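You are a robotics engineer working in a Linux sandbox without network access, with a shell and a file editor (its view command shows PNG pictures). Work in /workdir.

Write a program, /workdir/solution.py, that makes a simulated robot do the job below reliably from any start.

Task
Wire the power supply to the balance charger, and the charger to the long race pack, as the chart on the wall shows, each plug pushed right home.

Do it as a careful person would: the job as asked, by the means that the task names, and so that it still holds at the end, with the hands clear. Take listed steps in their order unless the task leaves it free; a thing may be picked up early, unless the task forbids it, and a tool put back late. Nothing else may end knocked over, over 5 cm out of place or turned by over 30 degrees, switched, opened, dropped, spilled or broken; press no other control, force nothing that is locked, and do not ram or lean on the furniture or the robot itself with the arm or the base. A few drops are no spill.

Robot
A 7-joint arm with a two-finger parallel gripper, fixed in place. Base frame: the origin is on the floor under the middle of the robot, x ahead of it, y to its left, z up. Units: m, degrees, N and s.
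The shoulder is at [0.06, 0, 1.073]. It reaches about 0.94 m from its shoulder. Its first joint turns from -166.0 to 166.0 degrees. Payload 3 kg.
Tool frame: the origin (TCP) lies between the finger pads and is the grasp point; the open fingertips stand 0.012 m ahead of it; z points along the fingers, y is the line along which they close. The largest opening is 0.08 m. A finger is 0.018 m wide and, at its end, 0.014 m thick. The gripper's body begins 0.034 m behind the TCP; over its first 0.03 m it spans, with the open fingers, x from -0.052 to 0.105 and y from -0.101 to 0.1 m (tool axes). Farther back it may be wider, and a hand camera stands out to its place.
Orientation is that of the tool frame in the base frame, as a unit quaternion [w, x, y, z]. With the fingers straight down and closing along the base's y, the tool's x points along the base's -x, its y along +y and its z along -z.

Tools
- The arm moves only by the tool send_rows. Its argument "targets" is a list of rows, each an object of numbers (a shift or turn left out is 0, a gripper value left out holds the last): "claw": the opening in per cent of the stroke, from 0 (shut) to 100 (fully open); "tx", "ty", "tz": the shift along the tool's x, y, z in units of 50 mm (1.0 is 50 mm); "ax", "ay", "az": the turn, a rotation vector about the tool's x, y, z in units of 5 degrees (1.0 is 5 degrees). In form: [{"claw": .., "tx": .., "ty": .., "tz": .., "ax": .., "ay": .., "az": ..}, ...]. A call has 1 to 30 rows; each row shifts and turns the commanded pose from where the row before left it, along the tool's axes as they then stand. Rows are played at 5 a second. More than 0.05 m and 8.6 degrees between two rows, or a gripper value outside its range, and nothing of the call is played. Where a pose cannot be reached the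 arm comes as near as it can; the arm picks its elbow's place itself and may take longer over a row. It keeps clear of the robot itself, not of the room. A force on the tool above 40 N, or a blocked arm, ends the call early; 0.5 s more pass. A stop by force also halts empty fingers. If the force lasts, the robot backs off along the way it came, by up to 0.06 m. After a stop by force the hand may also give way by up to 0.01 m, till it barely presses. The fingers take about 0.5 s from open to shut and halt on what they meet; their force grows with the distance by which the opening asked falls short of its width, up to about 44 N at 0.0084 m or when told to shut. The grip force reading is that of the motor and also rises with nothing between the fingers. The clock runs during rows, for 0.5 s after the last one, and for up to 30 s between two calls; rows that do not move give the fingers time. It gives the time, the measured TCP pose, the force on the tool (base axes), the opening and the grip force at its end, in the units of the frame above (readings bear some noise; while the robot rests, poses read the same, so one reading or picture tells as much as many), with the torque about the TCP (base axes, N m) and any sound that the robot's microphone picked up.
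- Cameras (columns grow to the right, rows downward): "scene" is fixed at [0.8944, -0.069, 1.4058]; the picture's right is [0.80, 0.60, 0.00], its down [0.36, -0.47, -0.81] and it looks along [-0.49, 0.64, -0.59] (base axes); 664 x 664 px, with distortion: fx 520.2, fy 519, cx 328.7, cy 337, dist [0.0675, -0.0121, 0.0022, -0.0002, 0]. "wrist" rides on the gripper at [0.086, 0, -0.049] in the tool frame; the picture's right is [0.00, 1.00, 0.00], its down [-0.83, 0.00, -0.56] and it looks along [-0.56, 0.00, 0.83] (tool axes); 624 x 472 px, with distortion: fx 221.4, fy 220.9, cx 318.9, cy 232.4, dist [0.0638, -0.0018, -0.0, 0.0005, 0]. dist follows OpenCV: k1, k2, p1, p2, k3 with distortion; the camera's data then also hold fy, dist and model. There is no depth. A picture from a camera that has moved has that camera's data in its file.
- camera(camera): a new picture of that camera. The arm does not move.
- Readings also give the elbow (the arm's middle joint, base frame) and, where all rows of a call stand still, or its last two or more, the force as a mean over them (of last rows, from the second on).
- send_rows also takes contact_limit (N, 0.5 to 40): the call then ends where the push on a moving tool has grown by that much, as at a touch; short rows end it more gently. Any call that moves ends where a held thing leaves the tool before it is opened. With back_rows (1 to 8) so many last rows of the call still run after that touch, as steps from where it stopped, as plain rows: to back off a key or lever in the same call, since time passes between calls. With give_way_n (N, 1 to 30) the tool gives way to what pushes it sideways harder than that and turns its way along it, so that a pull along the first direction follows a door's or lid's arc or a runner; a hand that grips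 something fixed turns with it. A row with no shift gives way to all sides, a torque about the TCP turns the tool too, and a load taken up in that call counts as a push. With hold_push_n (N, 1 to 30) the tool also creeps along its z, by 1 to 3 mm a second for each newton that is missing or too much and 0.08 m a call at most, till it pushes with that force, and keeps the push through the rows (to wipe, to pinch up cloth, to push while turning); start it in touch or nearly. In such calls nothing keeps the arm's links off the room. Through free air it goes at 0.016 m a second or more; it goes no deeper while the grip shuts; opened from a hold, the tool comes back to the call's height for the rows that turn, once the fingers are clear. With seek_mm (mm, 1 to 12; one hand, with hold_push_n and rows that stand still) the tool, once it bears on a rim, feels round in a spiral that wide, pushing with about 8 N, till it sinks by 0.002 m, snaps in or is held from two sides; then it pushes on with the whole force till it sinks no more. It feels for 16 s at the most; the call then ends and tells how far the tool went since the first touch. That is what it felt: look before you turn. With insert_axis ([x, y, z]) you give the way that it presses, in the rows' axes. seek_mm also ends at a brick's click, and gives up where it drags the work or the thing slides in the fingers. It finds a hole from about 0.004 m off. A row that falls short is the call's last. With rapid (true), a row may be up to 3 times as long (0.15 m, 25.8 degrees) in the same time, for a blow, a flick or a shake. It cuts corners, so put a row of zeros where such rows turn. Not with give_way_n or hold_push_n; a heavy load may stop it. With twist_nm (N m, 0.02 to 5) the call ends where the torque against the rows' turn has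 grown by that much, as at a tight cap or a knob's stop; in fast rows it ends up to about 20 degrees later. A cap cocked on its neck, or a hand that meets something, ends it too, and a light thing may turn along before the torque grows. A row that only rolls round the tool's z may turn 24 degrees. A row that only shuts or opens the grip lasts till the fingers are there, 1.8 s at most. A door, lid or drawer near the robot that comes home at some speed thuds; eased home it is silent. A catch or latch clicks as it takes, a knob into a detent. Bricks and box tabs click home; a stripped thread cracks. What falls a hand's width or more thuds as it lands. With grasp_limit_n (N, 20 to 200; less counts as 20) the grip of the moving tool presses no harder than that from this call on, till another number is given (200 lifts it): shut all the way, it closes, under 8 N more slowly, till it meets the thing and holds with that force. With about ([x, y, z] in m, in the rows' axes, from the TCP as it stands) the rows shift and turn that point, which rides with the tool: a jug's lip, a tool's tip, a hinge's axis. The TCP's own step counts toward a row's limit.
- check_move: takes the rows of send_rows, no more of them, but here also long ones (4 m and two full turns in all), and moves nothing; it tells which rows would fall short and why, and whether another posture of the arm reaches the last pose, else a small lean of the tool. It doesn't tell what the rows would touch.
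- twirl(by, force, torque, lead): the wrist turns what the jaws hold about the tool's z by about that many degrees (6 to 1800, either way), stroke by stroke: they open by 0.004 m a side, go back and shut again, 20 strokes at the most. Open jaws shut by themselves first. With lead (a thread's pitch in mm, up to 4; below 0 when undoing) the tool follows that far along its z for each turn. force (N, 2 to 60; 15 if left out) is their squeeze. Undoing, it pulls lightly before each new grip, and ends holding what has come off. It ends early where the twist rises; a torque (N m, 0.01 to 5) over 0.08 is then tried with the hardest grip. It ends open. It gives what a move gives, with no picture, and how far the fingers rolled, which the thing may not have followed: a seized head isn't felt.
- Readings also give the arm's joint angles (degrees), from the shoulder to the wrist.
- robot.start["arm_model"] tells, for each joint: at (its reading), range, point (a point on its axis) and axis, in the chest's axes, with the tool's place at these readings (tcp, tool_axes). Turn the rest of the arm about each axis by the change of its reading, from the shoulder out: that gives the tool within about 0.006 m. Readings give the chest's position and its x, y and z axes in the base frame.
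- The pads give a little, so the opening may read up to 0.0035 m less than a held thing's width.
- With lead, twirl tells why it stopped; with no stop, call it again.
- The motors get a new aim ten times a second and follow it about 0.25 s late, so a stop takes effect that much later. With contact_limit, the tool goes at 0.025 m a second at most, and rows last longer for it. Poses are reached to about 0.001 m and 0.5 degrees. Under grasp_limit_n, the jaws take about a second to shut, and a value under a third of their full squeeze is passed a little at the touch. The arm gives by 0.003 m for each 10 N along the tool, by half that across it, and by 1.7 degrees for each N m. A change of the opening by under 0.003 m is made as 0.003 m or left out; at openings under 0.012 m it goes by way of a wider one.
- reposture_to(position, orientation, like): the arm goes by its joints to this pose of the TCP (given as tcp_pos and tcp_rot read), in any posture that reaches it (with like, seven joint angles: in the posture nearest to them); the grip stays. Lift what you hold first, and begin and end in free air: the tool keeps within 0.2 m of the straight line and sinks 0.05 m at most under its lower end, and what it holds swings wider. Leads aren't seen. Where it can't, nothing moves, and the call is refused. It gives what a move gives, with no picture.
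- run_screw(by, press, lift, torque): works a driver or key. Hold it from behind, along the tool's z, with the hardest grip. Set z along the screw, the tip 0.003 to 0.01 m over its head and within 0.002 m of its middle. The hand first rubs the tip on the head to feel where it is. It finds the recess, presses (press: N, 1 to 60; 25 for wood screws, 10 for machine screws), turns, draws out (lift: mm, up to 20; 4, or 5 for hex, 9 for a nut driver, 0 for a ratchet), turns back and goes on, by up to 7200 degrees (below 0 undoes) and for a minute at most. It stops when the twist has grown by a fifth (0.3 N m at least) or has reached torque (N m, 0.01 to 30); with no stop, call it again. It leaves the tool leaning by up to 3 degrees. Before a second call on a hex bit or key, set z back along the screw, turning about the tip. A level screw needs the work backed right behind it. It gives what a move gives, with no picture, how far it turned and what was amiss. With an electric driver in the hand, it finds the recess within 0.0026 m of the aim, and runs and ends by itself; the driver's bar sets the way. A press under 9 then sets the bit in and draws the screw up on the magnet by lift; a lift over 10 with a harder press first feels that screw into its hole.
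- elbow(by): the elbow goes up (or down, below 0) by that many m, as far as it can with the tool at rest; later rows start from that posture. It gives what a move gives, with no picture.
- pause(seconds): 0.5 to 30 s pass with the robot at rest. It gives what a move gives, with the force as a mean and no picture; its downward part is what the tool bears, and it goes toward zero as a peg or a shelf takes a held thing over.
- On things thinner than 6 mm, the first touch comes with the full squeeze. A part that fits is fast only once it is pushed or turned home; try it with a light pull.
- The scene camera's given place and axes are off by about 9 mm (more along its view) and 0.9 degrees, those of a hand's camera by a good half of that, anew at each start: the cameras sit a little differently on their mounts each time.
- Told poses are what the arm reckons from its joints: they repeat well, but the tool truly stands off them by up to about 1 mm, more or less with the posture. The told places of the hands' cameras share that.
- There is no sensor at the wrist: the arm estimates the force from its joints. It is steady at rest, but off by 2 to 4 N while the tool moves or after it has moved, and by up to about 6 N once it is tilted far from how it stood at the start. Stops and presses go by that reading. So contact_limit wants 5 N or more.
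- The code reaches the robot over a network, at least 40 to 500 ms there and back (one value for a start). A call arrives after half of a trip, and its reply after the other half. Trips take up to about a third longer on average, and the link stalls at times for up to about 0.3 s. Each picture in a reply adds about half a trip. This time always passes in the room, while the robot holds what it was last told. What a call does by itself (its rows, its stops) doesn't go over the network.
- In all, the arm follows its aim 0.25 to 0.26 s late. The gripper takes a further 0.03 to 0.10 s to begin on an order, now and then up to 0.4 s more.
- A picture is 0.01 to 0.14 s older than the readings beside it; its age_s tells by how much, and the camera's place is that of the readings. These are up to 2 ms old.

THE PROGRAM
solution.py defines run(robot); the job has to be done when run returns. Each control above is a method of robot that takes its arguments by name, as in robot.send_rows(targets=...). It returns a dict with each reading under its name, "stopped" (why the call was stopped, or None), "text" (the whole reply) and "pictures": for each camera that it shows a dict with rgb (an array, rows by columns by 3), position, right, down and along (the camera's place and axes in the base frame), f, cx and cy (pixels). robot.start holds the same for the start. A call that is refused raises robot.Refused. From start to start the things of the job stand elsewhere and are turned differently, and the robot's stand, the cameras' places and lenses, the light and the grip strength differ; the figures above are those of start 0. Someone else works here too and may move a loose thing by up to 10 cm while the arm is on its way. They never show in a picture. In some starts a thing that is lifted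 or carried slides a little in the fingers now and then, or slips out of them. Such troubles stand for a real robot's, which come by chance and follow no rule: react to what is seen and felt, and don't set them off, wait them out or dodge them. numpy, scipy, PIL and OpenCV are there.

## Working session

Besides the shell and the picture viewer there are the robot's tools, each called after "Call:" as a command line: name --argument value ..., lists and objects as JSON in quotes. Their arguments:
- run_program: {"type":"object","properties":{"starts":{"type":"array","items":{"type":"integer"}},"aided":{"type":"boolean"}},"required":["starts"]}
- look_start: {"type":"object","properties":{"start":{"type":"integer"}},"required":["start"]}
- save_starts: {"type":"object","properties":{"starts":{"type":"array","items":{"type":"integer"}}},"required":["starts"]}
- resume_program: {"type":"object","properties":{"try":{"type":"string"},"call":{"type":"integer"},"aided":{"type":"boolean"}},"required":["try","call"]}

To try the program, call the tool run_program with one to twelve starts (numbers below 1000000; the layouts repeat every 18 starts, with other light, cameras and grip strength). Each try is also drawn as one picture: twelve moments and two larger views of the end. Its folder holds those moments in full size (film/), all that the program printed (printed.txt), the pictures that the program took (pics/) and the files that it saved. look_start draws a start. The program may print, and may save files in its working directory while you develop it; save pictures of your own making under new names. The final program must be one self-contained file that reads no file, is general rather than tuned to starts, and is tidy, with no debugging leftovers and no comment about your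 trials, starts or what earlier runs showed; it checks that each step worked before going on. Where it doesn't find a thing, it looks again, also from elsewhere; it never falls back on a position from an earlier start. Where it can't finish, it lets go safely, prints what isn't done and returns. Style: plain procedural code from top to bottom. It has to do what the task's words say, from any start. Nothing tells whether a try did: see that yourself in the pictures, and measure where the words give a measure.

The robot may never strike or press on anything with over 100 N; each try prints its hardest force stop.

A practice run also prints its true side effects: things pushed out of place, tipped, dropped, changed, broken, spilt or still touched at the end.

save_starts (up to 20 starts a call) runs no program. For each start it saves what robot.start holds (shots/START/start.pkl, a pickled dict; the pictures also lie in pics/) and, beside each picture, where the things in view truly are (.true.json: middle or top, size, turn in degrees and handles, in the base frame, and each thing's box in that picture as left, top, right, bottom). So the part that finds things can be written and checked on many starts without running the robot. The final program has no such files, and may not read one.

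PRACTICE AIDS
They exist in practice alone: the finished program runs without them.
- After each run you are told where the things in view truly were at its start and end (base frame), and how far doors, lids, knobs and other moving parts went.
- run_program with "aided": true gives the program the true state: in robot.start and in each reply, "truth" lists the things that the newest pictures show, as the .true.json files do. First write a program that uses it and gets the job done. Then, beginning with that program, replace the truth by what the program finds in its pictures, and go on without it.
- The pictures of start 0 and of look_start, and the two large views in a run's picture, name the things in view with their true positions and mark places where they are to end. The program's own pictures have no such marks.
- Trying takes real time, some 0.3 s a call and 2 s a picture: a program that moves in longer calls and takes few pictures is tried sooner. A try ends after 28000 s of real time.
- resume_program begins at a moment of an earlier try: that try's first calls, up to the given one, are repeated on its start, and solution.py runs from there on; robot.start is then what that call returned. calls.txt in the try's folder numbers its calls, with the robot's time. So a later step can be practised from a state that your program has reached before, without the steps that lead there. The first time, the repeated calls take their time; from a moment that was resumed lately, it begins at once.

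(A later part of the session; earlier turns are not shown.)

```bash
cd /workdir && cat src/d_plan.py
```

```text
# ---------------------------------------------------------------- room for the hand

def soft_obstacles(leads, own, index, skip):
    """Spheres (x, y, z, radius) along all leads, but for the points of the own line that skip names."""
    spheres = []
    for lead in leads:
        line = lead_line(lead, index)
        radius = np.full(len(line), 0.002)
        radius[:5] = radius[-5:] = 0.006
        line = np.column_stack([line, radius])
        line = np.stack([line[:-1], (line[:-1] + line[1:]) / 2], 1)
        spheres.append((np.delete(line, skip, 0) if lead is own else line).reshape(-1, 4))
        spheres += [np.column_stack([plug_points(end.pose, [5, 1000 * PIN_LENGTH[lead.colour]], [0]), [0.002] * 2])
                    for n, end in enumerate(lead.ends) if not end.socket and (lead is not own or n != index)]
    return np.vstack(spheres)


def soft_room(spheres, places, yaws, openings, ahead=0.0):
    """Room between leads and what comes down on them: the fingers, the camera and a strip ahead."""
    dx, dy, dz = np.moveaxis(spheres[:, :3] - places[:, None], -1, 0)
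    cos, sin = np.cos(yaws)[:, None], np.sin(yaws)[:, None]
    along, across = dx * cos + dy * sin, dy * cos - dx * sin
    raised = ramp(dz, -0.005, 0.02)
    gaps = rectangle_gap(along, across, -0.008 - 0.007 * raised, 0.011, openings[:, None] / 2 + 0.014)
    gaps = np.minimum(gaps, rectangle_gap(along, across, 0, ahead, 0.002))
    gaps = np.minimum(gaps, np.maximum(rectangle_gap(along, across, -0.115, -0.03, 0.022), 0.03 - dz))
    return np.maximum(gaps - spheres[:, 3], -0.013 - dz - spheres[:, 3]).min(1)


def rigid_room(job, places, yaws, tilt=TILT):
    """Room between the hand and the housings, the seated plugs and what stands beside the bench."""
    boxes = [(front, 0.2, right, left, height) for front, right, left, height in device_boxes(job)]
    boxes.append((-0.4, 0.2, -1.0, BENCH_RIGHT_END, 0.11))
    for socket in job.seated:
        x, y, z = seated_pose(job, socket)[:3]
        boxes.append((x - 0.032, x, y - 0.007, y + 0.007, z + PLUG_AXIS))
    hand = np.array([(x, y, -0.034) for x in np.linspace(-0.034, 0.034, 7) for y in np.linspace(-0.104, 0.104, 13)]
                    + [(x, y, z) for x, z in ((-0.052, -0.042), (0.06, -0.03), (0.085, -0.03), (0.106, -0.03))
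                       for y in (-0.022, 0, 0.022)]
                    + [(x, side * y, z) for x in (-0.01, 0.01) for side in (-1, 1)
                       for y, z in ((0.01, 0.012), (0.025, 0.012), (0.036, -0.022))]) @ hand_axes(0, tilt).T
    cos, sin = np.cos(yaws)[:, None], np.sin(yaws)[:, None]
    x, y = places[:, :1] + hand[:, 0] * cos - hand[:, 1] * sin, places[:, 1:2] + hand[:, 0] * sin + hand[:, 1] * cos
    z = places[:, 2:] + hand[:, 2]
    return np.min([np.maximum(rectangle_gap(x, y - (right + left) / 2, near, far, (left - right) / 2), z - top).min(1)
                   for near, far, right, left, top in boxes], axis=0)


def arm_reaches(job, places, yaws):
    """Whether the places are neither too near nor too far for the arm, and its last joint can give these yaws."""
    wrists = from_shoulder(job, places - WRIST_LENGTH * pointing(yaws, 0 * yaws + TILT - np.pi / 2))
    reach, turn = np.linalg.norm(wrists, axis=1), wrap(yaws) - np.arctan2(wrists[:, 1], wrists[:, 0])
    return (reach > WRIST_REACH[0]) & (reach < WRIST_REACH[1]) \
        & (turn > np.radians(-105)) & (abs(wrap(yaws)) < np.radians(150))


def visits(job, places):
    """How often the fingers were sent to each of these places since a plug last went in."""
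    return sum((np.linalg.norm(places - place, axis=-1) < 0.01 for place in job.visited), np.zeros(len(places)))


def best_grip(job, spheres, colour, pose):
    """The best grip on a plug for pushing it in. Its room is below 0 if none will do.

    The fingers may come down askew: they turn the plug as they shut.
    """
    depth, skew = (grid.ravel() for grid in np.meshgrid((0.018, 0.0205, 0.023), np.radians(range(-30, 31, 5))))
    places = pose[:3] - depth[:, None] * pointing(pose[3], pose[4])
    places[:, 2] = GRIP_HEIGHT + np.where(places[:, 2] > PLUG_AXIS + 0.005, places[:, 2] - PLUG_AXIS, 0)
    yaws = wrap(pose[3] + skew)
    openings = 0.006 + 0.012 / np.cos(skew) + 0.018 * abs(np.tan(skew))
    tips = depth[:, None] + PIN_LENGTH[colour] + 0.002
    room = np.minimum(soft_room(spheres, places, yaws, openings, tips) - 0.0015,
                      rigid_room(job, places, yaws) - 0.003)
    usable = arm_reaches(job, places, yaws) & (visits(job, places) < 2) & (abs(pose[4]) < np.radians(12))
    room = np.where(usable, room, -0.03)
    best = (np.minimum(room, 0.008) - 0.006 * abs(skew) - 0.3 * (depth - 0.018) + (room > 0)).argmax()
    return SimpleNamespace(place=places[best], yaw=yaws[best], opening=openings[best], depth=depth[best],
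                           room=room[best])


def plan_grip(job, leads, lead, index):
    return best_grip(job, soft_obstacles(leads, lead, index, slice(0, 9)), lead.colour, lead.ends[index].pose)


def plan_pinch(job, leads, lead, node):
    """The best way to pinch the lead at this node. Its room is below 0 if none will do."""
    if node in GRIP_NODES:
        return plan_grip(job, leads, lead, GRIP_NODES.index(node))
    line = lead_line(lead)
    at = 5 + round((node - 2) / (NODES - 5) * (len(lead.cable) - 1))
    tangent = line[at - 1] - line[at + 1]
    skew = np.radians(np.tile([0, -15, 15, -30, 30], 2))
    yaws = wrap(np.arctan2(tangent[1], tangent[0]) + skew + np.repeat([0, np.pi], 5))
    places = np.tile(np.append(line[at, :2], max(GRIP_HEIGHT - 0.001, line[at, 2] + 0.005)), (len(yaws), 1))
    openings = 0.012 + 0.018 * abs(np.tan(skew))
    spheres = soft_obstacles(leads, lead, 0, slice(at - 4, at + 4))
    room = np.minimum(soft_room(spheres, places, yaws, openings) - 0.0015, rigid_room(job, places, yaws) - 0.003)
    usable = arm_reaches(job, places, yaws) & (visits(job, places) < 2) \
        & (places[:, 0] > 0.01 - BENCH_DEPTH) & (places[:, 2] < 0.02)
    room = np.where(usable, room, -0.03)
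    best = (np.minimum(room, 0.008) - 0.006 * abs(skew) - 0.001 * abs(yaws) + (room > 0)).argmax()
    return SimpleNamespace(place=places[best], yaw=yaws[best], opening=openings[best], room=room[best])


# ---------------------------------------------------------------- foreseeing how the leads will lie

def lead_nodes(lead):
    """The lead in the plan as evenly spaced nodes from nose to nose, three of them on each plug."""
    first, last = (plug_points(end.pose, [0, -18, -36], [0]) for end in lead.ends)
    return np.vstack([first, respaced(lead.cable, NODES - 4)[1:-1], last[::-1]])[:, :2]


def slide(lead, nodes, node, shifts, turn=(0.0, 0.0)):
    """How the lead slides when one node is drawn along each of the shifts: its nodes by step and shift.

    Each step is the least movement, against friction and stiffness, that keeps the lead's length.
    turn is added on the way to the chord between the neighbours of the held node.
    """
    steps = 16
    links, bends = np.diff(np.eye(NODES), axis=0), np.diff(np.eye(NODES), 2, axis=0)
    friction, stiffness = np.ones(NODES), np.full(NODES - 2, 800.0)
    friction[:3], friction[-3:] = (1e5 if end.socket else (8, 150, 8) for end in lead.ends)
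    friction[node], stiffness[[0, -1]] = 1e6, 2e4
    chord = links[node - 1] + links[node]
    drag = np.kron(np.diag(friction) + bends.T * stiffness @ bends + 2e4 * np.outer(chord, chord), np.eye(2))
    drive = (1e6 * np.kron(np.eye(NODES)[node], shifts) + 2e4 * np.kron(chord, turn)) / steps
    lengths = np.linalg.norm(np.diff(nodes, axis=0), axis=1)
    states = [np.repeat(nodes[None], len(shifts), 0)]
    for _ in range(steps):
        runs = np.diff(states[-1], axis=1)
        now = np.linalg.norm(runs, axis=2)
        stretch = (links[:, :, None] * (runs / now[..., None])[:, :, None]).reshape(len(shifts), NODES - 1, -1)
        load = drive + 2e4 * ((lengths - now)[:, None] @ stretch)[:, 0]
        motion = np.linalg.solve(drag + 2e4 * stretch.transpose(0, 2, 1) @ stretch, load[..., None])
        states.append(states[-1] + motion.reshape(-1, NODES, 2))
    return np.array(states[1:])


def carried(lead, nodes, index, noses):
    """The lead's nodes once this plug is brought to each of the places, pointing at the sockets."""
    node = GRIP_NODES[index]
    turn = np.array([PLUG_LENGTH if index else -PLUG_LENGTH, 0]) - (nodes[node + 1] - nodes[node - 1])
    return slide(lead, nodes, node, noses - (0.018, 0) - nodes[node], turn)[-1]


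def loose_plugs(lead, nodes):
    """For each loose plug of the lead: its grip point, its pin's tip and the nodes from its end on."""
    return [(own[..., 1, :], 1.8 * own[..., 0, :] - 0.8 * own[..., 1, :], own)
            for end, own in zip(lead.ends, (nodes, nodes[..., ::-1, :])) if not end.socket]


def loop_depth(job, link, grip, tip):
    """How far a plug intrudes on the place that the lead of this link takes up once it is in."""
    left, right = (seated_pose(job, socket)[1] for socket in link)
    span = left - right
    gaps = [rectangle_gap(point[..., 0], point[..., 1] - (left + right) / 2, 0.4 * span - 0.155, 1, span / 2 - 0.06)
            for point in (grip, tip)]
    return np.maximum(0.088 - gaps[0], 0.064 - gaps[1])


def gap_to(lead, points):
    return cKDTree(respaced(lead_line(lead)[:, :2], 110)).query(points, distance_upper_bound=0.05)[0]


def mess(job, leads, order, lead, nodes):
    """How much this lead would hinder the work, in each of the shapes that nodes gives.

    order holds the open leads by their turn; what hinders the first of them counts most.
    """
    turn = {each.link: n for n, each in enumerate(order)}
    weight = {each.link: 1.0 if each is order[0] else 0.4 for each in leads}
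    others = [other for other in leads if other is not lead]
    earlier = [other for other in others if turn.get(other.link, -1) < turn[lead.link]]
    middle = np.mean([seated_pose(job, socket)[1] for socket in lead.link])
    line = respaced(nodes, 3 * NODES)
    near, far = np.triu_indices(NODES, 6)
    total = ramp(np.linalg.norm(nodes[..., near, :] - nodes[..., far, :], axis=-1).min(-1), 0.045, 0.01)
    for grip, tip, own in loose_plugs(lead, nodes):
        yaw = abs(np.arctan2(tip[..., 1] - grip[..., 1], tip[..., 0] - grip[..., 0]))
        swing = np.clip(yaw - 0.3, 0, np.pi / 2)
        gaps = [np.linalg.norm(own[..., 5:, :] - grip[..., None, :], axis=-1).min(-1)]
        gaps += [np.minimum(gap_to(other, grip), gap_to(other, tip) + 0.02) for other in others]
        total += weight[lead.link] * (ramp(np.min(gaps, axis=0), 0.04, 0.022) + 0.15 * yaw + ramp(yaw, 1.6, 2.4)
                                      + ramp(grip[..., 0] + 0.104 * np.sin(swing) + 0.04 * np.cos(swing), -0.04, 0))
        total += abs(grip[..., 1] - middle) + 40 * np.maximum(0.06 - BENCH_DEPTH - grip[..., 0], 0) \
            + 40 * np.maximum(abs(grip[..., 1] - WORK_AREA[:, 1].mean()) - np.ptp(WORK_AREA[:, 1]) / 2, 0)
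        for other in earlier:
            depth = loop_depth(job, other.link, grip, tip)
            total += weight[other.link] * (0.6 * ramp(depth, -0.012, 0.008) + 6 * np.maximum(depth, 0))
    for other in others:
        for grip, _, _ in loose_plugs(other, lead_nodes(other)):
            total += weight[other.link] * ramp(np.linalg.norm(line - grip, axis=-1).min(-1), 0.04, 0.022)
        goes_first = 0 <= turn.get(other.link, -1) < turn[lead.link]
        if other.link in lead.hooked:
            harm = 0.1
        elif other.link in lead.under:
            harm = 0.2 if goes_first else weight[lead.link]
        else:
            harm = weight[other.link] if goes_first else 0.2
        contact = ramp(gap_to(other, line), 0.012, 0.004)
        total += harm * (contact.max(-1) + 0.03 * contact.sum(-1))
    return total


# ---------------------------------------------------------------- choosing the next move

def plug_moves(job, leads, lead):
    """The plugs of this lead that can be gripped, with their sockets; first the one that leaves the other most room."""
    nodes = lead_nodes(lead)
    runs = np.diff(nodes, axis=0)
    first = lead.ends[0].socket or lead.link[int(wrap(np.diff(np.arctan2(runs[:, 1], runs[:, 0]))).sum() < 0)]
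    moves = []
    for index, socket in enumerate(lead.link if first == lead.link[0] else lead.link[::-1]):
        grip = None if lead.ends[index].socket else plan_grip(job, leads, lead, index)
        if grip is None or grip.room <= 0:
            continue
        after = carried(lead, nodes, index, seated_pose(job, socket)[None, :2])[0]
        leaves = 0.05
        if not lead.ends[1 - index].socket:
            own = after if index else after[::-1]
            spheres = np.vstack([soft_obstacles([other for other in leads if other is not lead], None, 0, None),
                                 np.column_stack([respaced(own[4:], 50), np.full((50, 2), 0.003)])])
            pose = np.r_[own[0], PLUG_AXIS, np.arctan2(*(own[0] - own[2])[::-1]), 0]
            leaves = best_grip(job, spheres, lead.colour, pose).room
        moves.append(SimpleNamespace(lead=lead, index=index, socket=socket, grip=grip, after=after, leaves=leaves))
    return sorted(moves, key=lambda move: -min(move.leaves, 0.02) - min(move.grip.room, 0.004))


def is_ready(job, leads, lead):
    """Whether this lead can go in now without fouling another, or its own second plug."""
    plugs = [plug for other in leads if other is not lead for plug in loose_plugs(other, lead_nodes(other))]
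    return bool(lead.moves and lead.moves[0].leaves > 0.002 and lead.under <= lead.hooked
                and all(loop_depth(job, lead.link, grip, tip) < 0.005 for grip, tip, _ in plugs))


def work_order(job, leads):
    """The open leads, stage by stage, in the order in which they hinder each other least; a begun one first."""
    stages = [[lead for lead in leads if lead.link in stage and not job.seated >= set(lead.link)] for stage in STAGES]
    stages = [stage for stage in stages if stage]
    if not stages:
        return []
    for lead in leads:
        lead.moves = plug_moves(job, leads, lead) if any(lead is due for due in stages[0]) else []

    def hindrance(order):
        return 20 * job.seated.isdisjoint(order[0].link) - 2 * is_ready(job, leads, order[0]) \
            + sum(mess(job, leads, order, lead, lead_nodes(lead)) for lead in order)

    return min((list(first) + list(then) for first in permutations(stages[0])
                for then in permutations(sum(stages[1:], []))), key=hindrance)


def drag_risks(job, leads, lead, pinch, goals, states):
    """What speaks against each drag, by step and way: the hand or a plug running into something, or a taut cable."""
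    places, yaws = goals.reshape(-1, 3), np.full(goals[..., 0].size, pinch.yaw)
    others = [other for other in leads if other is not lead]
    room = soft_room(soft_obstacles(others, None, 0, None), places + DRAG_LIFT * UP, yaws, 0 * yaws + 0.008)
    fine = (rigid_room(job, places, yaws) > 0.003) & arm_reaches(job, places, yaws) \
        & (places[:, :2] > WORK_AREA[0]).all(1) & (places[:, :2] < WORK_AREA[1]).all(1)
    nodes = lead_nodes(lead)
    if lead.ends[0].socket:
        cable = 0.018 * (np.linalg.norm(nodes - pinch.place[:2], axis=1).argmin() - 2)
        reach = np.linalg.norm(places - plug_points(lead.ends[0].pose, [-1000 * PLUG_LENGTH], [0]), axis=1)
        fine &= reach < 0.88 * cable
    risks = np.where(fine, ramp(room, 0, -0.006), 100).reshape(goals.shape[:2])
    for (grip, _, own), (start, _, _) in zip(loose_plugs(lead, states), loose_plugs(lead, nodes)):
        moved = ramp(np.linalg.norm(grip - start, axis=-1), 0.005, 0.015)
        for other in others:
            meeting = ramp(gap_to(other, own[..., :3, :]).min(-1), 0.014, 0.008)
            risks += (1.0 if other.link in lead.under else 0.3) * moved * meeting
    return np.maximum.accumulate(risks) + 0.3 * len(lead.under)


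def plan_drag(job, leads, order):
    """The pinch and drag, on any open lead, that promises to lessen the mess most; or None."""
    angles = np.radians(np.arange(0, 360, 15))
    shifts = 0.16 * pointing(angles, 0 * angles)
    reach = np.arange(1, 17)[:, None] / 16
    best = None
    for lead in order:
        nodes = lead_nodes(lead)
        before = mess(job, leads, order, lead, nodes)
        stuck = [node for index, node in enumerate(GRIP_NODES) if lead is order[0] and not lead.ends[index].socket
                 and all(move.index != index or move.leaves < 0.002 for move in lead.moves)]
        for node in (GRIP_NODES[0], *range(3, NODES - 3), GRIP_NODES[1])[7 * bool(lead.ends[0].socket):]:
            pinch = plan_pinch(job, leads, lead, node)
            if pinch.room <= 0:
                continue
            goals = pinch.place + reach[..., None] * shifts
            states = slide(lead, nodes, node, shifts[:, :2])
            gains = before - mess(job, leads, order, lead, states) - drag_risks(job, leads, lead, pinch, goals, states)
            gains += 0.3 * ramp(np.linalg.norm(states - nodes, axis=-1)[..., stuck], 0.01, 0.04).sum(-1)
            gains -= 0.15 * reach + 0.3 * ramp(pinch.room, 0.004, 0) + 10 * (reach < 0.15)
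            choice = np.unravel_index(gains.argmax(), gains.shape)
            if gains[choice] > (best.gain if best else -5):
                best = SimpleNamespace(lead=lead, pinch=pinch, goal=goals[choice], gain=gains[choice],
                                       after=states[choice])
    return best


def free_spot(job, leads, order, due):
    """Where before its socket the plug in the hand can best be laid down: a place for the tool."""
    x, y = np.meshgrid(np.arange(-0.16, -0.05, 0.02), seated_pose(job, due.socket)[1] + np.arange(-0.1, 0.11, 0.02))
    noses = np.column_stack([x.ravel(), y.ravel()])
    places, yaws = np.column_stack([noses - (due.grip.depth, 0), np.full(len(noses), GRIP_HEIGHT)]), np.zeros(len(noses))
    spheres = soft_obstacles([other for other in leads if other is not due.lead], None, 0, None)
    room = np.minimum(soft_room(spheres, places, yaws, yaws + 0.018, 0.033), rigid_room(job, places, yaws))
    span = np.linalg.norm(noses - due.after[-1 if due.index == 0 else 0], axis=1)
    cost = mess(job, leads, order, due.lead, carried(due.lead, due.after, due.index, noses)) \
        + 3 * ramp(room, 0.006, -0.004) + 30 * np.maximum(span - 0.27, 0) - 2 * noses[:, 0]
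    return places[cost.argmin()]
```

```bash
cd /workdir && cat src/e_act.py
```

```text
# ---------------------------------------------------------------- looking at the work in hand

def lies_as_mapped(job, leads):
    """Whether the leads under the hand, and above all their plugs, still lie where the map has them."""
    view = hand_view(job)
    scores = colour_scores(view, 101)
    visible = np.float32(1 - view.hidden)
    for lead in leads:
        score = scores[..., COLOURS.index(lead.colour)]
        line = lead_line(lead)
        checks = [(line[(line[:, 0] < -0.045) & (line[:, 0] > -BENCH_DEPTH)], 13)]
        checks += [(plug_points(end.pose, np.linspace(-22, -3, 6), [-4, 4]), 3) for end in lead.ends
                   if np.linalg.norm(end.pose[:2] - job.aim[0][:2]) < 0.03]
        for points, slack in (check for check in checks if len(check[0])):
            pixels = project(view, points)[None]
            seen = (sample(visible, pixels)[0] > 0.99) & (np.linalg.norm(points - view.position, axis=1) < 0.22)
            hits = sample(ndimage.maximum_filter(score, slack), pixels)[0][seen]
            if len(hits) >= 8 and np.mean(hits > 0.25) < 0.4:
                return False
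    return True


def plug_edges(colour, roll):
    """The edges of a six-sided plug that show from behind and above: pairs of points (ahead of the nose, left, up)."""
    def ring(ahead, radius, degrees):
        angles = np.radians(degrees)
        return np.column_stack([ahead + 0 * angles, radius * np.cos(angles), radius * np.sin(angles)])

    def sides(points, lowest):
        return [edge for edge in zip(points[:-1], points[1:]) if edge[0][2] + edge[1][2] > 2 * lowest]

    corners, half = np.arange(-60, 241, 60) + roll, np.arange(0, 181, 45)
    nose, rear = ring(-2, 6, corners), ring(-28.5, 6, corners)
    boot, tail = ring(-30, 4.05, half), ring(-40.2, 2.5, half)
    edges = 2 * sides(nose, 2.5) + sides(rear, -3) + sides(boot, 0) + sides(tail, 0)
    edges += [(boot[0], tail[0]), (boot[-1], tail[-1])] + [edge for edge in zip(nose, rear) if edge[0][2] > 4]
    if colour != "white":
        edges += sides(ring(12, 2, np.arange(0, 181, 60)), 0)
    return np.array(edges) / 1000


def plug_in_hand(job, views, colour, depth):
    """The pitch of the held plug and how far its axis runs under the tool point.

    The views show it before different backgrounds, with the hand turned as it is now.
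    """
    images = [np.log(view.rgb + np.float32(10)) for view in views]
    slopes = [[cv2.Sobel(image, -1, *order) / 8 for order in ((1, 0), (0, 1))] for image in images]
    left, under, pitch = (grid.reshape(-1, 1, 1) for grid in np.meshgrid(
        np.arange(-1.5, 1.6, 0.5) / 1000, np.arange(2, 16, 0.5) / 1000, np.radians(np.arange(0, 26, 1.5))))
    fits = []
    for roll in (0, 15, 30, -15):
        ahead, across, up = np.moveaxis(plug_edges(colour, roll) + (depth + 0.0015, 0, 0), -1, 0)
        points = np.stack([ahead * np.cos(pitch) - up * np.sin(pitch), across + left,
                           ahead * np.sin(pitch) + up * np.cos(pitch) - under], -1)
        pixels = project(views[-1], tool_pose(job)[0] + points)
        run = pixels[:, :, 1] - pixels[:, :, 0]
        unit = run / np.linalg.norm(run, axis=-1, keepdims=True)
        matches = []
        for pair in slopes:
            gx, gy = (np.array([sample(slope, pixels[:, :, 0] + share * run) for share in (0.2, 0.5, 0.8)])
                      for slope in pair)
            square = np.linalg.norm((gx * unit[..., 1:] - gy * unit[..., :1]).mean(0), axis=-1)
            askew = np.linalg.norm(gx * unit[..., :1] + gy * unit[..., 1:], axis=-1).mean(0)
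            matches.append(square / (square + 4 * askew + 0.015))
        score = (0.6 * np.mean(matches, 0) + 0.4 * np.min(matches, 0)).mean(1) \
            - (4 * abs(under - 0.0085) + 0.086 * pitch).ravel()
        fits.append((score.max(), pitch.ravel()[score.argmax()], under.ravel()[score.argmax()]))
    return max(fits)[1:]


# ---------------------------------------------------------------- handling

def rise(job):
    """Lift the empty hand clear; if a cable holds it, go down again, open wider and shake the cable off."""
    place, axes = job.aim
    for sidestep in (0, 0, 0.012, -0.012, 0, 0):
        move(job, np.append(job.aim[0][:2], max(place[2], CLEAR_HEIGHT)), contact_limit=8)
        if job.aim[0][2] > (CLEAR_HEIGHT - 0.005 if job.reading["stopped"] else 0.04):
            return
        move(job, place + 0.015 * UP + sidestep * axes[:, 1], contact_limit=10, opening=0.03)
    raise GiveUp("a cable holds the hand")


def let_go(job, opening):
    set_opening(job, opening)
    rise(job)


def leave_socket(job):
    """Let go of a seated plug and draw the fingers back from the housing before they rise."""
    set_opening(job, 0.018)
    move(job, job.aim[0] - (0.005, 0, 0))
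    rise(job)


def holds_plug(job):
    return 0.0085 < job.reading["grip_width"] < 0.0128


def come_down(job, place):
    """Lower the fingers gently to this place. False if something is in their way."""
    if move(job, place + 0.02 * UP, contact_limit=10) and move(job, place + 0.003 * UP, step=0.0025, contact_limit=10):
        move(job, place + job.aim[0] - tool_pose(job)[0], step=0.0008, contact_limit=10)
    return tool_pose(job)[0][2] < place[2] + 0.0018


def take(job, leads, grip):
    """Come down on a lead and shut the fingers on it. False if it isn't there or something is in the way."""
    mapped_twice = visits(job, grip.place[None])[0] > 0
    job.visited.append(grip.place)
    if not move(job, np.append(grip.place[:2], CLEAR_HEIGHT), hand_axes(grip.yaw), opening=grip.opening):
        return False
    if not lies_as_mapped(job, leads) and not mapped_twice:
        return False
    if not come_down(job, grip.place):
        rise(job)
        return False
    set_opening(job, 0)
    return True


def lay_down(job, place):
    """Put what the fingers hold on the bench at this place."""
    if job.reading["grip_width"] > 0.0005:
        axes = hand_axes(0)
        if travel(job, [(np.append(job.aim[0][:2], CARRY_HEIGHT), job.aim[1]),
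                        (np.append(place[:2], CARRY_HEIGHT), axes)], contact_limit=10):
            come_down(job, place + 0.002 * UP)
    let_go(job, 0.018)


def hand_fits(job, mouth, depth, under, tilt):
    """Whether the hand stays clear of the housings with the plug home."""
    return rigid_room(job, (mouth + (-depth - 0.003, 0, under))[None], np.zeros(1), tilt)[0] > -0.001


def press(job, rows, **options):
    """Play rows while pushing towards the socket. True if the plug snaps in."""
    snaps = job.snaps
    send(job, rows + [dict(tx=0.0)] * 3, hold_push_n=28, insert_axis=job.aim[1][0].tolist(), **options)
    job.aim = tool_pose(job)
    return job.snaps > snaps


def push_home(job, mouth, depth, pin, pitch, under):
    """Hold the plug level before the socket, feel for the hole and push until it snaps in; or draw it back."""
    tilt = TILT - pitch
    ready, axes = mouth + (-depth - pin - 0.006, 0, under), hand_axes(0, tilt)
    if not hand_fits(job, mouth, depth, under, tilt) or not move(job, ready, axes, step=0.004, contact_limit=10):
        return False
    move(job, 2 * ready - tool_pose(job)[0])
    if press(job, [], seek_mm=5):
        return True
    if "sank" in str(job.reading["stopped"]):
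        way = -1 if np.arcsin(job.aim[1][0, 2]) > tilt + np.radians(1) else 1
        for _ in range(3):
            place, turned = job.aim
            if not holds_plug(job) or not hand_fits(job, mouth, depth, place[2] - mouth[2] + 0.001,
                                                    np.arcsin(turned[0, 2]) - way * np.radians(2)):
                break
            if press(job, [dict(ay=0.4 * way)], about=((mouth - place) @ turned).tolist()):
                return True
    for _ in range(2):
        if move(job, np.append(ready[0] - 0.004, job.aim[0][1:]), step=0.003):
            break
    return False


def plug_in(job, leads, order, due):
    """Take a plug, carry it over the other leads and push it into its socket. True if it snapped home."""
    grip, pin, mouth = due.grip, PIN_LENGTH[due.lead.colour], seated_pose(job, due.socket)[:3]
    if not take(job, leads, grip):
        return False
    if not holds_plug(job):
        let_go(job, grip.opening)
        return False
    as_taken = tool_pose(job)[0][2] - grip.place[2] + GRIP_HEIGHT - PLUG_AXIS
    (x, y, _), axes = grip.place, hand_axes(0)
    way = [(np.array([x, y, CARRY_HEIGHT]), job.aim[1]), (np.array([min(x, -0.06), y, CARRY_HEIGHT]), job.aim[1]),
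           (np.array([-0.06, mouth[1], CARRY_HEIGHT]), axes)]
    views = []
    for leg in (way, [(mouth + (-grip.depth - pin - 0.01, 0, as_taken), axes)]):
        if not (travel(job, leg, contact_limit=10) and holds_plug(job)):
            lay_down(job, free_spot(job, leads, order, due))
            return False
        views.append(hand_view(job))
    pitch, under = plug_in_hand(job, views, due.lead.colour, grip.depth)
    if pitch < np.radians(4):
        holds = [(0.0, (under + as_taken) / 2), (np.radians(5), under)]
    else:
        holds = [(pitch, under), (0.0, as_taken)] if pitch < np.radians(11) else []
    for hold in holds:
        if holds_plug(job) and push_home(job, mouth, grip.depth, pin, *hold):
            job.seated.add(due.socket)
            leave_socket(job)
            return True
    lay_down(job, free_spot(job, leads, order, due))
    return False


def feel_for_plug(job, socket):
    """Find out by touch whether a plug still sits in this socket, and if so press it home once more."""
    place = seated_pose(job, socket)[:3] + (-0.02, 0, GRIP_HEIGHT - PLUG_AXIS)
    job.felt.add(socket)
    move(job, np.append(place[:2], CLEAR_HEIGHT), hand_axes(0), opening=0.018)
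    if come_down(job, place):
        set_opening(job, 0)
        if holds_plug(job):
            press(job, [])
        else:
            job.seated.discard(socket)
    leave_socket(job)


def drag_lead(job, leads, drag):
    """Pinch a lead and draw it over the bench."""
    if take(job, leads, drag.pinch):
        if job.reading["grip_width"] > 0.0004:
            places = drag.pinch.place + DRAG_LIFT * UP, drag.goal + DRAG_LIFT * UP, drag.goal + 0.004 * UP
            travel(job, [(place, job.aim[1]) for place in places], contact_limit=8)
        let_go(job, max(0.012, job.reading["grip_width"] + 0.007))


def advance(job, leads, order):
    """Put in the plug that is due, unless it is better or necessary to drag a lead first."""
    lead = order[0]
    if not is_ready(job, leads, lead) and (job.drags < 4 or not lead.moves):
        drag = plan_drag(job, leads, order)
        if drag and (drag.gain > 0.2 or not lead.moves):
            job.drags += 1
            drag_lead(job, leads, drag)
            return
    if not lead.moves:
        raise GiveUp(f"a {lead.colour} plug lies where the hand cannot get at it")
    if plug_in(job, leads, order, lead.moves[0]):
        job.drags, job.visited = 0, []


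def stand_clear(job):
    """Set down whatever the fingers hold, and lift the hand."""
    try:
        job.aim = tool_pose(job)
        if job.seated or job.visited:
            if 0.0005 < job.reading["grip_width"] < 0.0115:
                lay_down(job, np.array([min(job.aim[0][0], -0.1), job.aim[0][1], GRIP_HEIGHT]))
            let_go(job, 0.03)
    except (GiveUp, job.robot.Refused) as problem:
        print(f"The hand is not clear: {problem}.")


def run(robot):
    job = SimpleNamespace(robot=robot, reading=robot.start, frame=(np.zeros(3), np.eye(3)), mount=np.zeros(6), faces={},
                          seated=set(), felt=set(), snaps=0, popped=False, drags=0, visited=[])
    job.aim = tool_pose(job)
    try:
        survey(job)
        for _ in range(45):
            leads = map_leads(job)
            order = work_order(job, leads)
            if not order:
                print("All five leads are plugged in as the chart shows.")
                return
            advance(job, leads, order)
        raise GiveUp("too many attempts failed")
    except (GiveUp, robot.Refused) as problem:
        stand_clear(job)
        empty = [" ".join(socket) for link in LINKS for socket in link if socket not in job.seated]
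        print(f"Not finished: {problem}. Sockets without a plug: {', '.join(empty) or 'none, but this is unchecked'}.")
```

```bash
cd /workdir && cat src/c_map.py
```

```text
# ---------------------------------------------------------------- mapping the leads

def hand_mask(view, tool, opening):
    """1 where the hand hides the picture."""
    mask = np.zeros(view.rgb.shape[:2], np.uint8)
    half = opening / 2
    outlines = [[(x, y, z) for x in (-0.011, 0.011) for y, z in
                 ((half + 0.016, 0.014), (-half - 0.016, 0.014), (half + 0.034, -0.036), (-half - 0.034, -0.036))],
                [(x, y, -0.032) for x in (-0.036, 0.034) for y in np.linspace(-0.11, 0.11, 9)]]
    for outline in outlines:
        pixels = project(view, tool[0] + np.array(outline) @ tool[1].T)
        cv2.fillConvexPoly(mask, cv2.convexHull(np.vstack([pixels, pixels + (0, 400)]).astype(np.int32)), 1)
    return mask


def colour_scores(view, window):
    """Per pixel, how much it looks like red, black or white lead, or like a pin, against its surroundings."""
    rgb = cv2.GaussianBlur(view.rgb, (0, 0), 0.5)
    around = cv2.medianBlur(rgb, window) + np.float32(6)
    grey = np.median(around[::4, ::4][:len(around) // 8].reshape(-1, 3), axis=0)
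    lift = np.log((rgb + np.float32(6)) / around)
    red, green, blue = np.moveaxis(np.log(rgb * (grey.mean() / grey) + 20), -1, 0)
    redness, yellowness = red - green, green - blue
    plain = ramp(np.maximum(redness, yellowness), 0.3, 0.18)
    dark = ramp(-lift[..., 1], 0.25, 0.75)
    return np.dstack([ramp(redness - 1.2 * np.maximum(yellowness, 0), 0.2, 0.5),
                      np.minimum(ndimage.grey_closing(dark, 7), 3 * dark) * plain,
                      ramp(lift[..., 0] + 0.5 * (lift[..., 0] - lift[..., 2]), 0.06, 0.2) * plain,
                      ramp(yellowness, 0.1, 0.32) * ramp(redness - yellowness, 0.1, -0.1)]).astype(np.float32)


def build_map(job, views):
    """For every cell above the bench, how well all views agree on each colour of lead, and on a pin."""
    columns, rows, layers = MAP_SHAPE
    total = np.full((layers, rows, columns, 4), 0.3 * np.log(0.2), np.float32)
    weight = np.full_like(total, 0.3)
    x, y = (MAP_CORNER[i] + MAP_CELL[i] * np.arange(MAP_SHAPE[i], dtype=np.float32) for i in (0, 1))
    for view in views:
        scores = colour_scores(view, 2 * int(4.5 / view.position[2]) + 1)
        hidden = np.dstack([np.delete(scores[..., :3], i, -1).max(-1) for i in range(3)] + [0 * view.hidden])
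        trust = ((1 - 0.8 * hidden) * (1 - view.hidden[..., None])).astype(np.float32)
        matrix = np.array([[view.focal[0], 0, view.centre[0]], [0, view.focal[1], view.centre[1]], [0, 0, 1]])
        images = [cv2.undistort(image, matrix, view.dist) for image in (trust * np.log(0.06 + scores), trust)]
        near = np.minimum(1, 0.07 / ((x - view.position[0]) ** 2 + (y[:, None] - view.position[1]) ** 2
                                     + view.position[2] ** 2))[..., None].astype(np.float32) ** 2
        for k in range(layers):
            corner = MAP_CORNER + k * MAP_CELL[2] * UP - view.position
            warp = matrix @ view.axes.T @ np.column_stack([np.diag(MAP_CELL)[:, :2], corner])
            for target, image in zip((total, weight), images):
                target[k] += near * cv2.warpPerspective(image, warp, (columns, rows),
                                                        flags=cv2.INTER_LINEAR | cv2.WARP_INVERSE_MAP)
    volume = np.exp(np.divide(total, weight, out=total), out=total)
    for front, right, left, _ in device_boxes(job):
        volume[:, np.searchsorted(y, right):np.searchsorted(y, left), np.searchsorted(x, front):] = 0
    return dict(zip(COLOURS + ("pin",), volume.transpose(3, 2, 1, 0)))


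def device_boxes(job):
    """Each housing as (x of its front, y of its right end, y of its left end, height)."""
    return [(job.faces[name][0] - device["proud"], job.faces[name][1] - device["ends"][1],
             job.faces[name][1] - device["ends"][0], device["height"]) for name, device in DEVICES.items()]


def map_values(volume, points):
    cells = np.moveaxis((points - MAP_CORNER) / MAP_CELL, -1, 0)
    return ndimage.map_coordinates(volume, cells, order=1, cval=0.15)


def pointing(yaw, pitch):
    return np.stack([np.cos(yaw) * np.cos(pitch), np.sin(yaw) * np.cos(pitch), np.sin(pitch)], -1)


def plug_points(poses, along, across):
    """Points of a lattice, given in mm, on each of the plug poses."""
    along, across = (0.001 * grid.reshape(-1, 1) for grid in np.meshgrid(along, across))
    yaw, pitch = poses[..., 3, None], poses[..., 4, None]
    return poses[..., None, :3] + along * pointing(yaw, pitch) + across * pointing(yaw + np.pi / 2, 0 * yaw)


def plug_score(volumes, colour, poses):
    """About 1 where a pose fits the body, the pin and the first bit of cable of a loose plug."""
    def mean(name, along, across):
        return map_values(volumes[name], plug_points(poses, along, across)).mean(-1)

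    pin = np.linspace(2, 1000 * PIN_LENGTH[colour] - 2, 5)
    body = np.linspace(-25, -1.5, 7)
    return (0.5 * (mean(colour, body, [-4, 0, 4]) - 0.7 * mean(colour, body[1:], [-9, 9]))
            + 0.15 * (mean(colour, [-1.5], [-3, 0, 3]) - mean(colour, [2.5, 5], [-3, 0, 3]))
            + 0.15 * (mean(colour, [-32, -36, -40], [0]) - mean(colour, [-36, -40], [-7, 7]))
            + 0.3 * (mean("pin", pin, [0]) - mean("pin", pin, [-5, 5]))
            - 2.0 * abs(poses[..., 2] - PLUG_AXIS) - 0.15 * abs(poses[..., 4]))


def fit_plug(volumes, colour, pose):
    steps = np.stack(np.meshgrid(*[[0, -1, 1]] * 5), -1).reshape(-1, 5) * (0.002, 0.002, 0.002, 0.08, 0.08)
    for scale in (1, 1, 0.7, 0.5, 0.35, 0.25, 0.15):
        poses = pose + scale * steps
        scores = plug_score(volumes, colour, poses)
        pose = poses[scores.argmax()]
    return pose, scores.max()


def find_plugs(volumes, colour):
    """Poses and scores of what may be loose plugs, the best first."""
    yaw, ahead = (grid.ravel() for grid in np.meshgrid(np.radians(np.arange(0, 360, 10)), np.arange(3, 28, 4) / 1000))
    guesses = []
    for layer, count in ((3, 40), (5, 16), (7, 12), (9, 12), (11, 12)):
        thick = ndimage.uniform_filter(volumes[colour][..., layer], 7)
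        thick[ndimage.maximum_filter(volumes["pin"][..., layer], 41) < 0.25] *= 0.7
        cells = np.argwhere((thick > 0.35) & (thick == ndimage.maximum_filter(thick, 9)))
        for i, j in cells[np.argsort(-thick[tuple(cells.T)])[:count]]:
            noses = MAP_CORNER + MAP_CELL * (i, j, layer) + ahead[:, None] * pointing(yaw, 0 * yaw)
            poses = np.column_stack([noses, yaw, 0 * yaw])
            scores = plug_score(volumes, colour, poses)
            guesses.append((poses[scores.argmax()], scores.max()))
    fits = [fit_plug(volumes, colour, pose) for pose, _ in sorted(guesses, key=lambda guess: -guess[1])[:24]]
    plugs = []
    for pose, score in sorted(fits, key=lambda fit: -fit[1]):
        middles = [plug_points(other, [-15], [0])[0] for other in [pose] + [plug[0] for plug in plugs]]
        if all(np.linalg.norm(middles[0] - other) > 0.011 for other in middles[1:]):
            plugs.append((pose, score))
    return plugs


def trace_cable(volume, pose, others):
    """Follow the cable out of a plug by beam search. Gives (cost, points) of the best way to each other plug."""
    bend, dip = (grid.ravel() for grid in np.meshgrid(np.radians([0, -7, 7, -15, 15, -28, 28]),
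                                                      np.radians([0, -10, 10])))
    rears = np.array([plug_points(other, [-1000 * PLUG_LENGTH], [0])[0] for other in others])
    points = plug_points(pose, [-1000 * PLUG_LENGTH], [0])
    yaw, pitch, cost = np.array([pose[3] + np.pi]), np.array([-pose[4]]), np.zeros(1)
    history = [(points, None)]
    ways = [(np.inf, None)] * len(others)
    shortest, longest = CABLE_LENGTHS
    for step in range(1, round(longest / CABLE_STEP) + 1):
        parent = np.repeat(np.arange(len(cost)), len(bend))
        yaw, pitch = (yaw[:, None] + bend).ravel(), np.clip(0.9 * pitch[:, None] + dip, -1.1, 1.1).ravel()
        points = points[parent] + CABLE_STEP * pointing(yaw, pitch)
        points[:, 2] = np.maximum(points[:, 2], np.where(points[:, 0] > -BENCH_DEPTH, 0.002, -0.005))
        side = 0.006 * pointing(yaw + np.pi / 2, 0 * yaw)
        ridge = map_values(volume, points) - 0.25 * sum(map_values(volume, points + n * side) for n in (-1, 1))
        cost = (cost[:, None] + 1.5 * bend ** 2 + 2.0 * dip ** 2).ravel() + 1 - np.sqrt(np.clip(ridge, 0, 1)) \
            + 2.0 * abs(points[:, 2])
        gaps = np.linalg.norm(points[:, None] - rears, axis=2)
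        length = step * CABLE_STEP
        order = np.argsort(cost + 100 * np.maximum(gaps.min(1) + length - longest, 0))[:4000]
        cells = np.round(np.column_stack([points[order] / (0.002, 0.002, 0.003), yaw[order] / 0.2]))
        keep = order[np.sort(np.unique(cells @ (1e9, 1e6, 1e3, 1), return_index=True)[1])[:500]]
        points, yaw, pitch, cost, gaps = points[keep], yaw[keep], pitch[keep], cost[keep], gaps[keep]
        history.append((points, parent[keep]))
        if length < shortest:
            continue
        if cost.min() > min(way[0] for way in ways) + 6:
            break
        for n, other in enumerate(others):
            totals = cost + (gaps[:, n] / 0.005) ** 2 + 2 * wrap(yaw - other[3]) ** 2
            index, way = totals.argmin(), []
            if totals[index] < ways[n][0]:
                for layer, parents in history[::-1]:
                    way.append(layer[index])
                    index = 0 if parents is None else parents[index]
                ways[n] = totals.min(), np.array(way[::-1])
    return ways


def socket_colour(socket):
    return DEVICES[socket[0]]["sockets"][socket[1]][1]


def seated_pose(job, socket):
    """The pose of a plug that is home in this socket."""
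    return np.append(socket_place(job.faces[socket[0]], DEVICES[socket[0]]["sockets"][socket[1]][0]), (0, 0))


def join_ends(volume, ends, count):
    """The likeliest count leads between these plugs that leave no seated plug out; or none."""
    lost = [(np.inf, None)] * len(ends)
    ways = [trace_cable(volume, end.pose, [other.pose for other in ends if other is not end])
            if n < 2 * count or end.score > 0.4 else lost for n, end in enumerate(ends)]
    leads = []
    for i, j in combinations(range(len(ends)), 2):
        (there, forth), (back, reverse) = ways[i][j - 1], ways[j][i]
        cost = min(there, back) + 25 * (max(0.55 - ends[i].score, 0) + max(0.55 - ends[j].score, 0))
        sockets = ends[i].socket, ends[j].socket
        if sockets in LINKS or cost < 40 and None in sockets:
            leads.append(SimpleNamespace(ends=[ends[i], ends[j]], cost=cost,
                                         cable=forth if there < back else reverse[::-1]))
    seated = {id(end) for end in ends if end.socket}
    sets = [(chosen, {id(end) for lead in chosen for end in lead.ends}) for chosen in combinations(leads, count)]
    return list(min((chosen for chosen, used in sets if len(used) == 2 * count and used >= seated),
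                    key=lambda chosen: sum(lead.cost for lead in chosen), default=[]))


def find_leads(job, volumes, colour):
    """The leads of one colour, each with the link that it serves; free ones take the links from left to right."""
    leads, ends, links, taken = [], [], [], []
    for link in (link for link in LINKS if socket_colour(link[0]) == colour):
        seated = [SimpleNamespace(pose=seated_pose(job, socket), socket=socket, score=0.6)
                  for socket in link if socket in job.seated]
        taken += [plug_points(end.pose, [-15], [0]) for end in seated]
        if len(seated) == 2:
            leads += join_ends(volumes[colour], seated, 1)
        else:
            ends += seated
            links.append(link)
    if links:
        loose = [SimpleNamespace(pose=pose, socket=None, score=score) for pose, score in find_plugs(volumes, colour)
                 if score > 0.25 and all(np.linalg.norm(plug_points(pose, [-15], [0]) - at) > 0.018 for at in taken)]
        ends = (ends + loose)[:2 * len(links) + 2]
        leads += join_ends(volumes[colour], ends, len(links)) if len(ends) >= 2 * len(links) else []
    unbegun = [link for link in links if job.seated.isdisjoint(link)]
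    for lead in sorted(leads, key=lambda lead: -lead.cable[:, 1].mean()):
        lead.colour, socket = colour, lead.ends[0].socket
        lead.link = next(link for link in LINKS if socket in link) if socket else unbegun.pop(0)
    return leads


def lead_line(lead, index=0):
    """The lead as points from the nose of this plug to the nose of the other."""
    first, last = (plug_points(end.pose, -np.arange(0, 35, 7), [0]) for end in lead.ends)
    line = np.vstack([first, lead.cable, last[::-1]])
    return line[::-1] if index else line


def lies_under(volumes, lead, other):
    """Whether the other lead passes over this one: at some crossing it is the higher and the better seen."""
    own, theirs = respaced(lead_line(lead), 400), respaced(lead_line(other), 400)
    gaps, nearest = cKDTree(theirs[:, :2]).query(own[:, :2])
    crossings, count = ndimage.label(gaps < 0.002)
    seen, better = (values / np.median(values) for values in
                    (map_values(volumes[lead.colour], own), map_values(volumes[other.colour], theirs)))
    excess = (theirs[nearest, 2] - own[:, 2]) / 0.012 + better[nearest] - seen
    return any(excess[crossings == n + 1].mean() > 0 for n in range(count))


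def hand_view(job):
    view = remounted(take_picture(job), job.mount)
    view.hidden = hand_mask(view, tool_pose(job), job.reading["grip_width"])
    return view


def look_over_bench(job, shift):
    places = [np.append(place, 0) + shift for place in MAP_VIEWS]
    views = []
    for place in places if job.aim[0][1] > -0.1 else places[::-1]:
        for _ in range(2):
            untwist(job)
            if move(job, *camera_pose(job, place, 0, np.radians(-15)), opening=0.012):
                break
        views.append(hand_view(job))
    return build_map(job, views)


def map_leads(job):
    """Find all five leads, looking again from other places if one is missing.

    A seated plug that the map shows only faintly is felt for, the more readily after a pop.
    """
    for shift in ((0, 0, 0.22), (-0.02, -0.05, 0.20), (0.03, 0.04, 0.25), (0, 0, 0.18), (-0.04, 0.02, 0.23)):
        volumes = look_over_bench(job, shift)
        bodies = {socket: plug_points(seated_pose(job, socket), range(-34, -13, 4), [0]) for socket in job.seated}
        faint = [socket for socket in sorted(job.seated - job.felt)
                 if map_values(volumes[socket_colour(socket)], bodies[socket]).mean() < (0.5 if job.popped else 0.2)]
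        job.popped = False
        for socket in faint:
            feel_for_plug(job, socket)
        leads = [] if faint else [lead for colour in COLOURS for lead in find_leads(job, volumes, colour)]
        if len(leads) == len(LINKS):
            for lead in leads:
                lead.under = {other.link for other in leads if other is not lead and lies_under(volumes, lead, other)}
            for lead in leads:
                lead.hooked = {other.link for other in leads if other.link in lead.under and lead.link in other.under}
            return leads
    raise GiveUp("not all leads were found")
```

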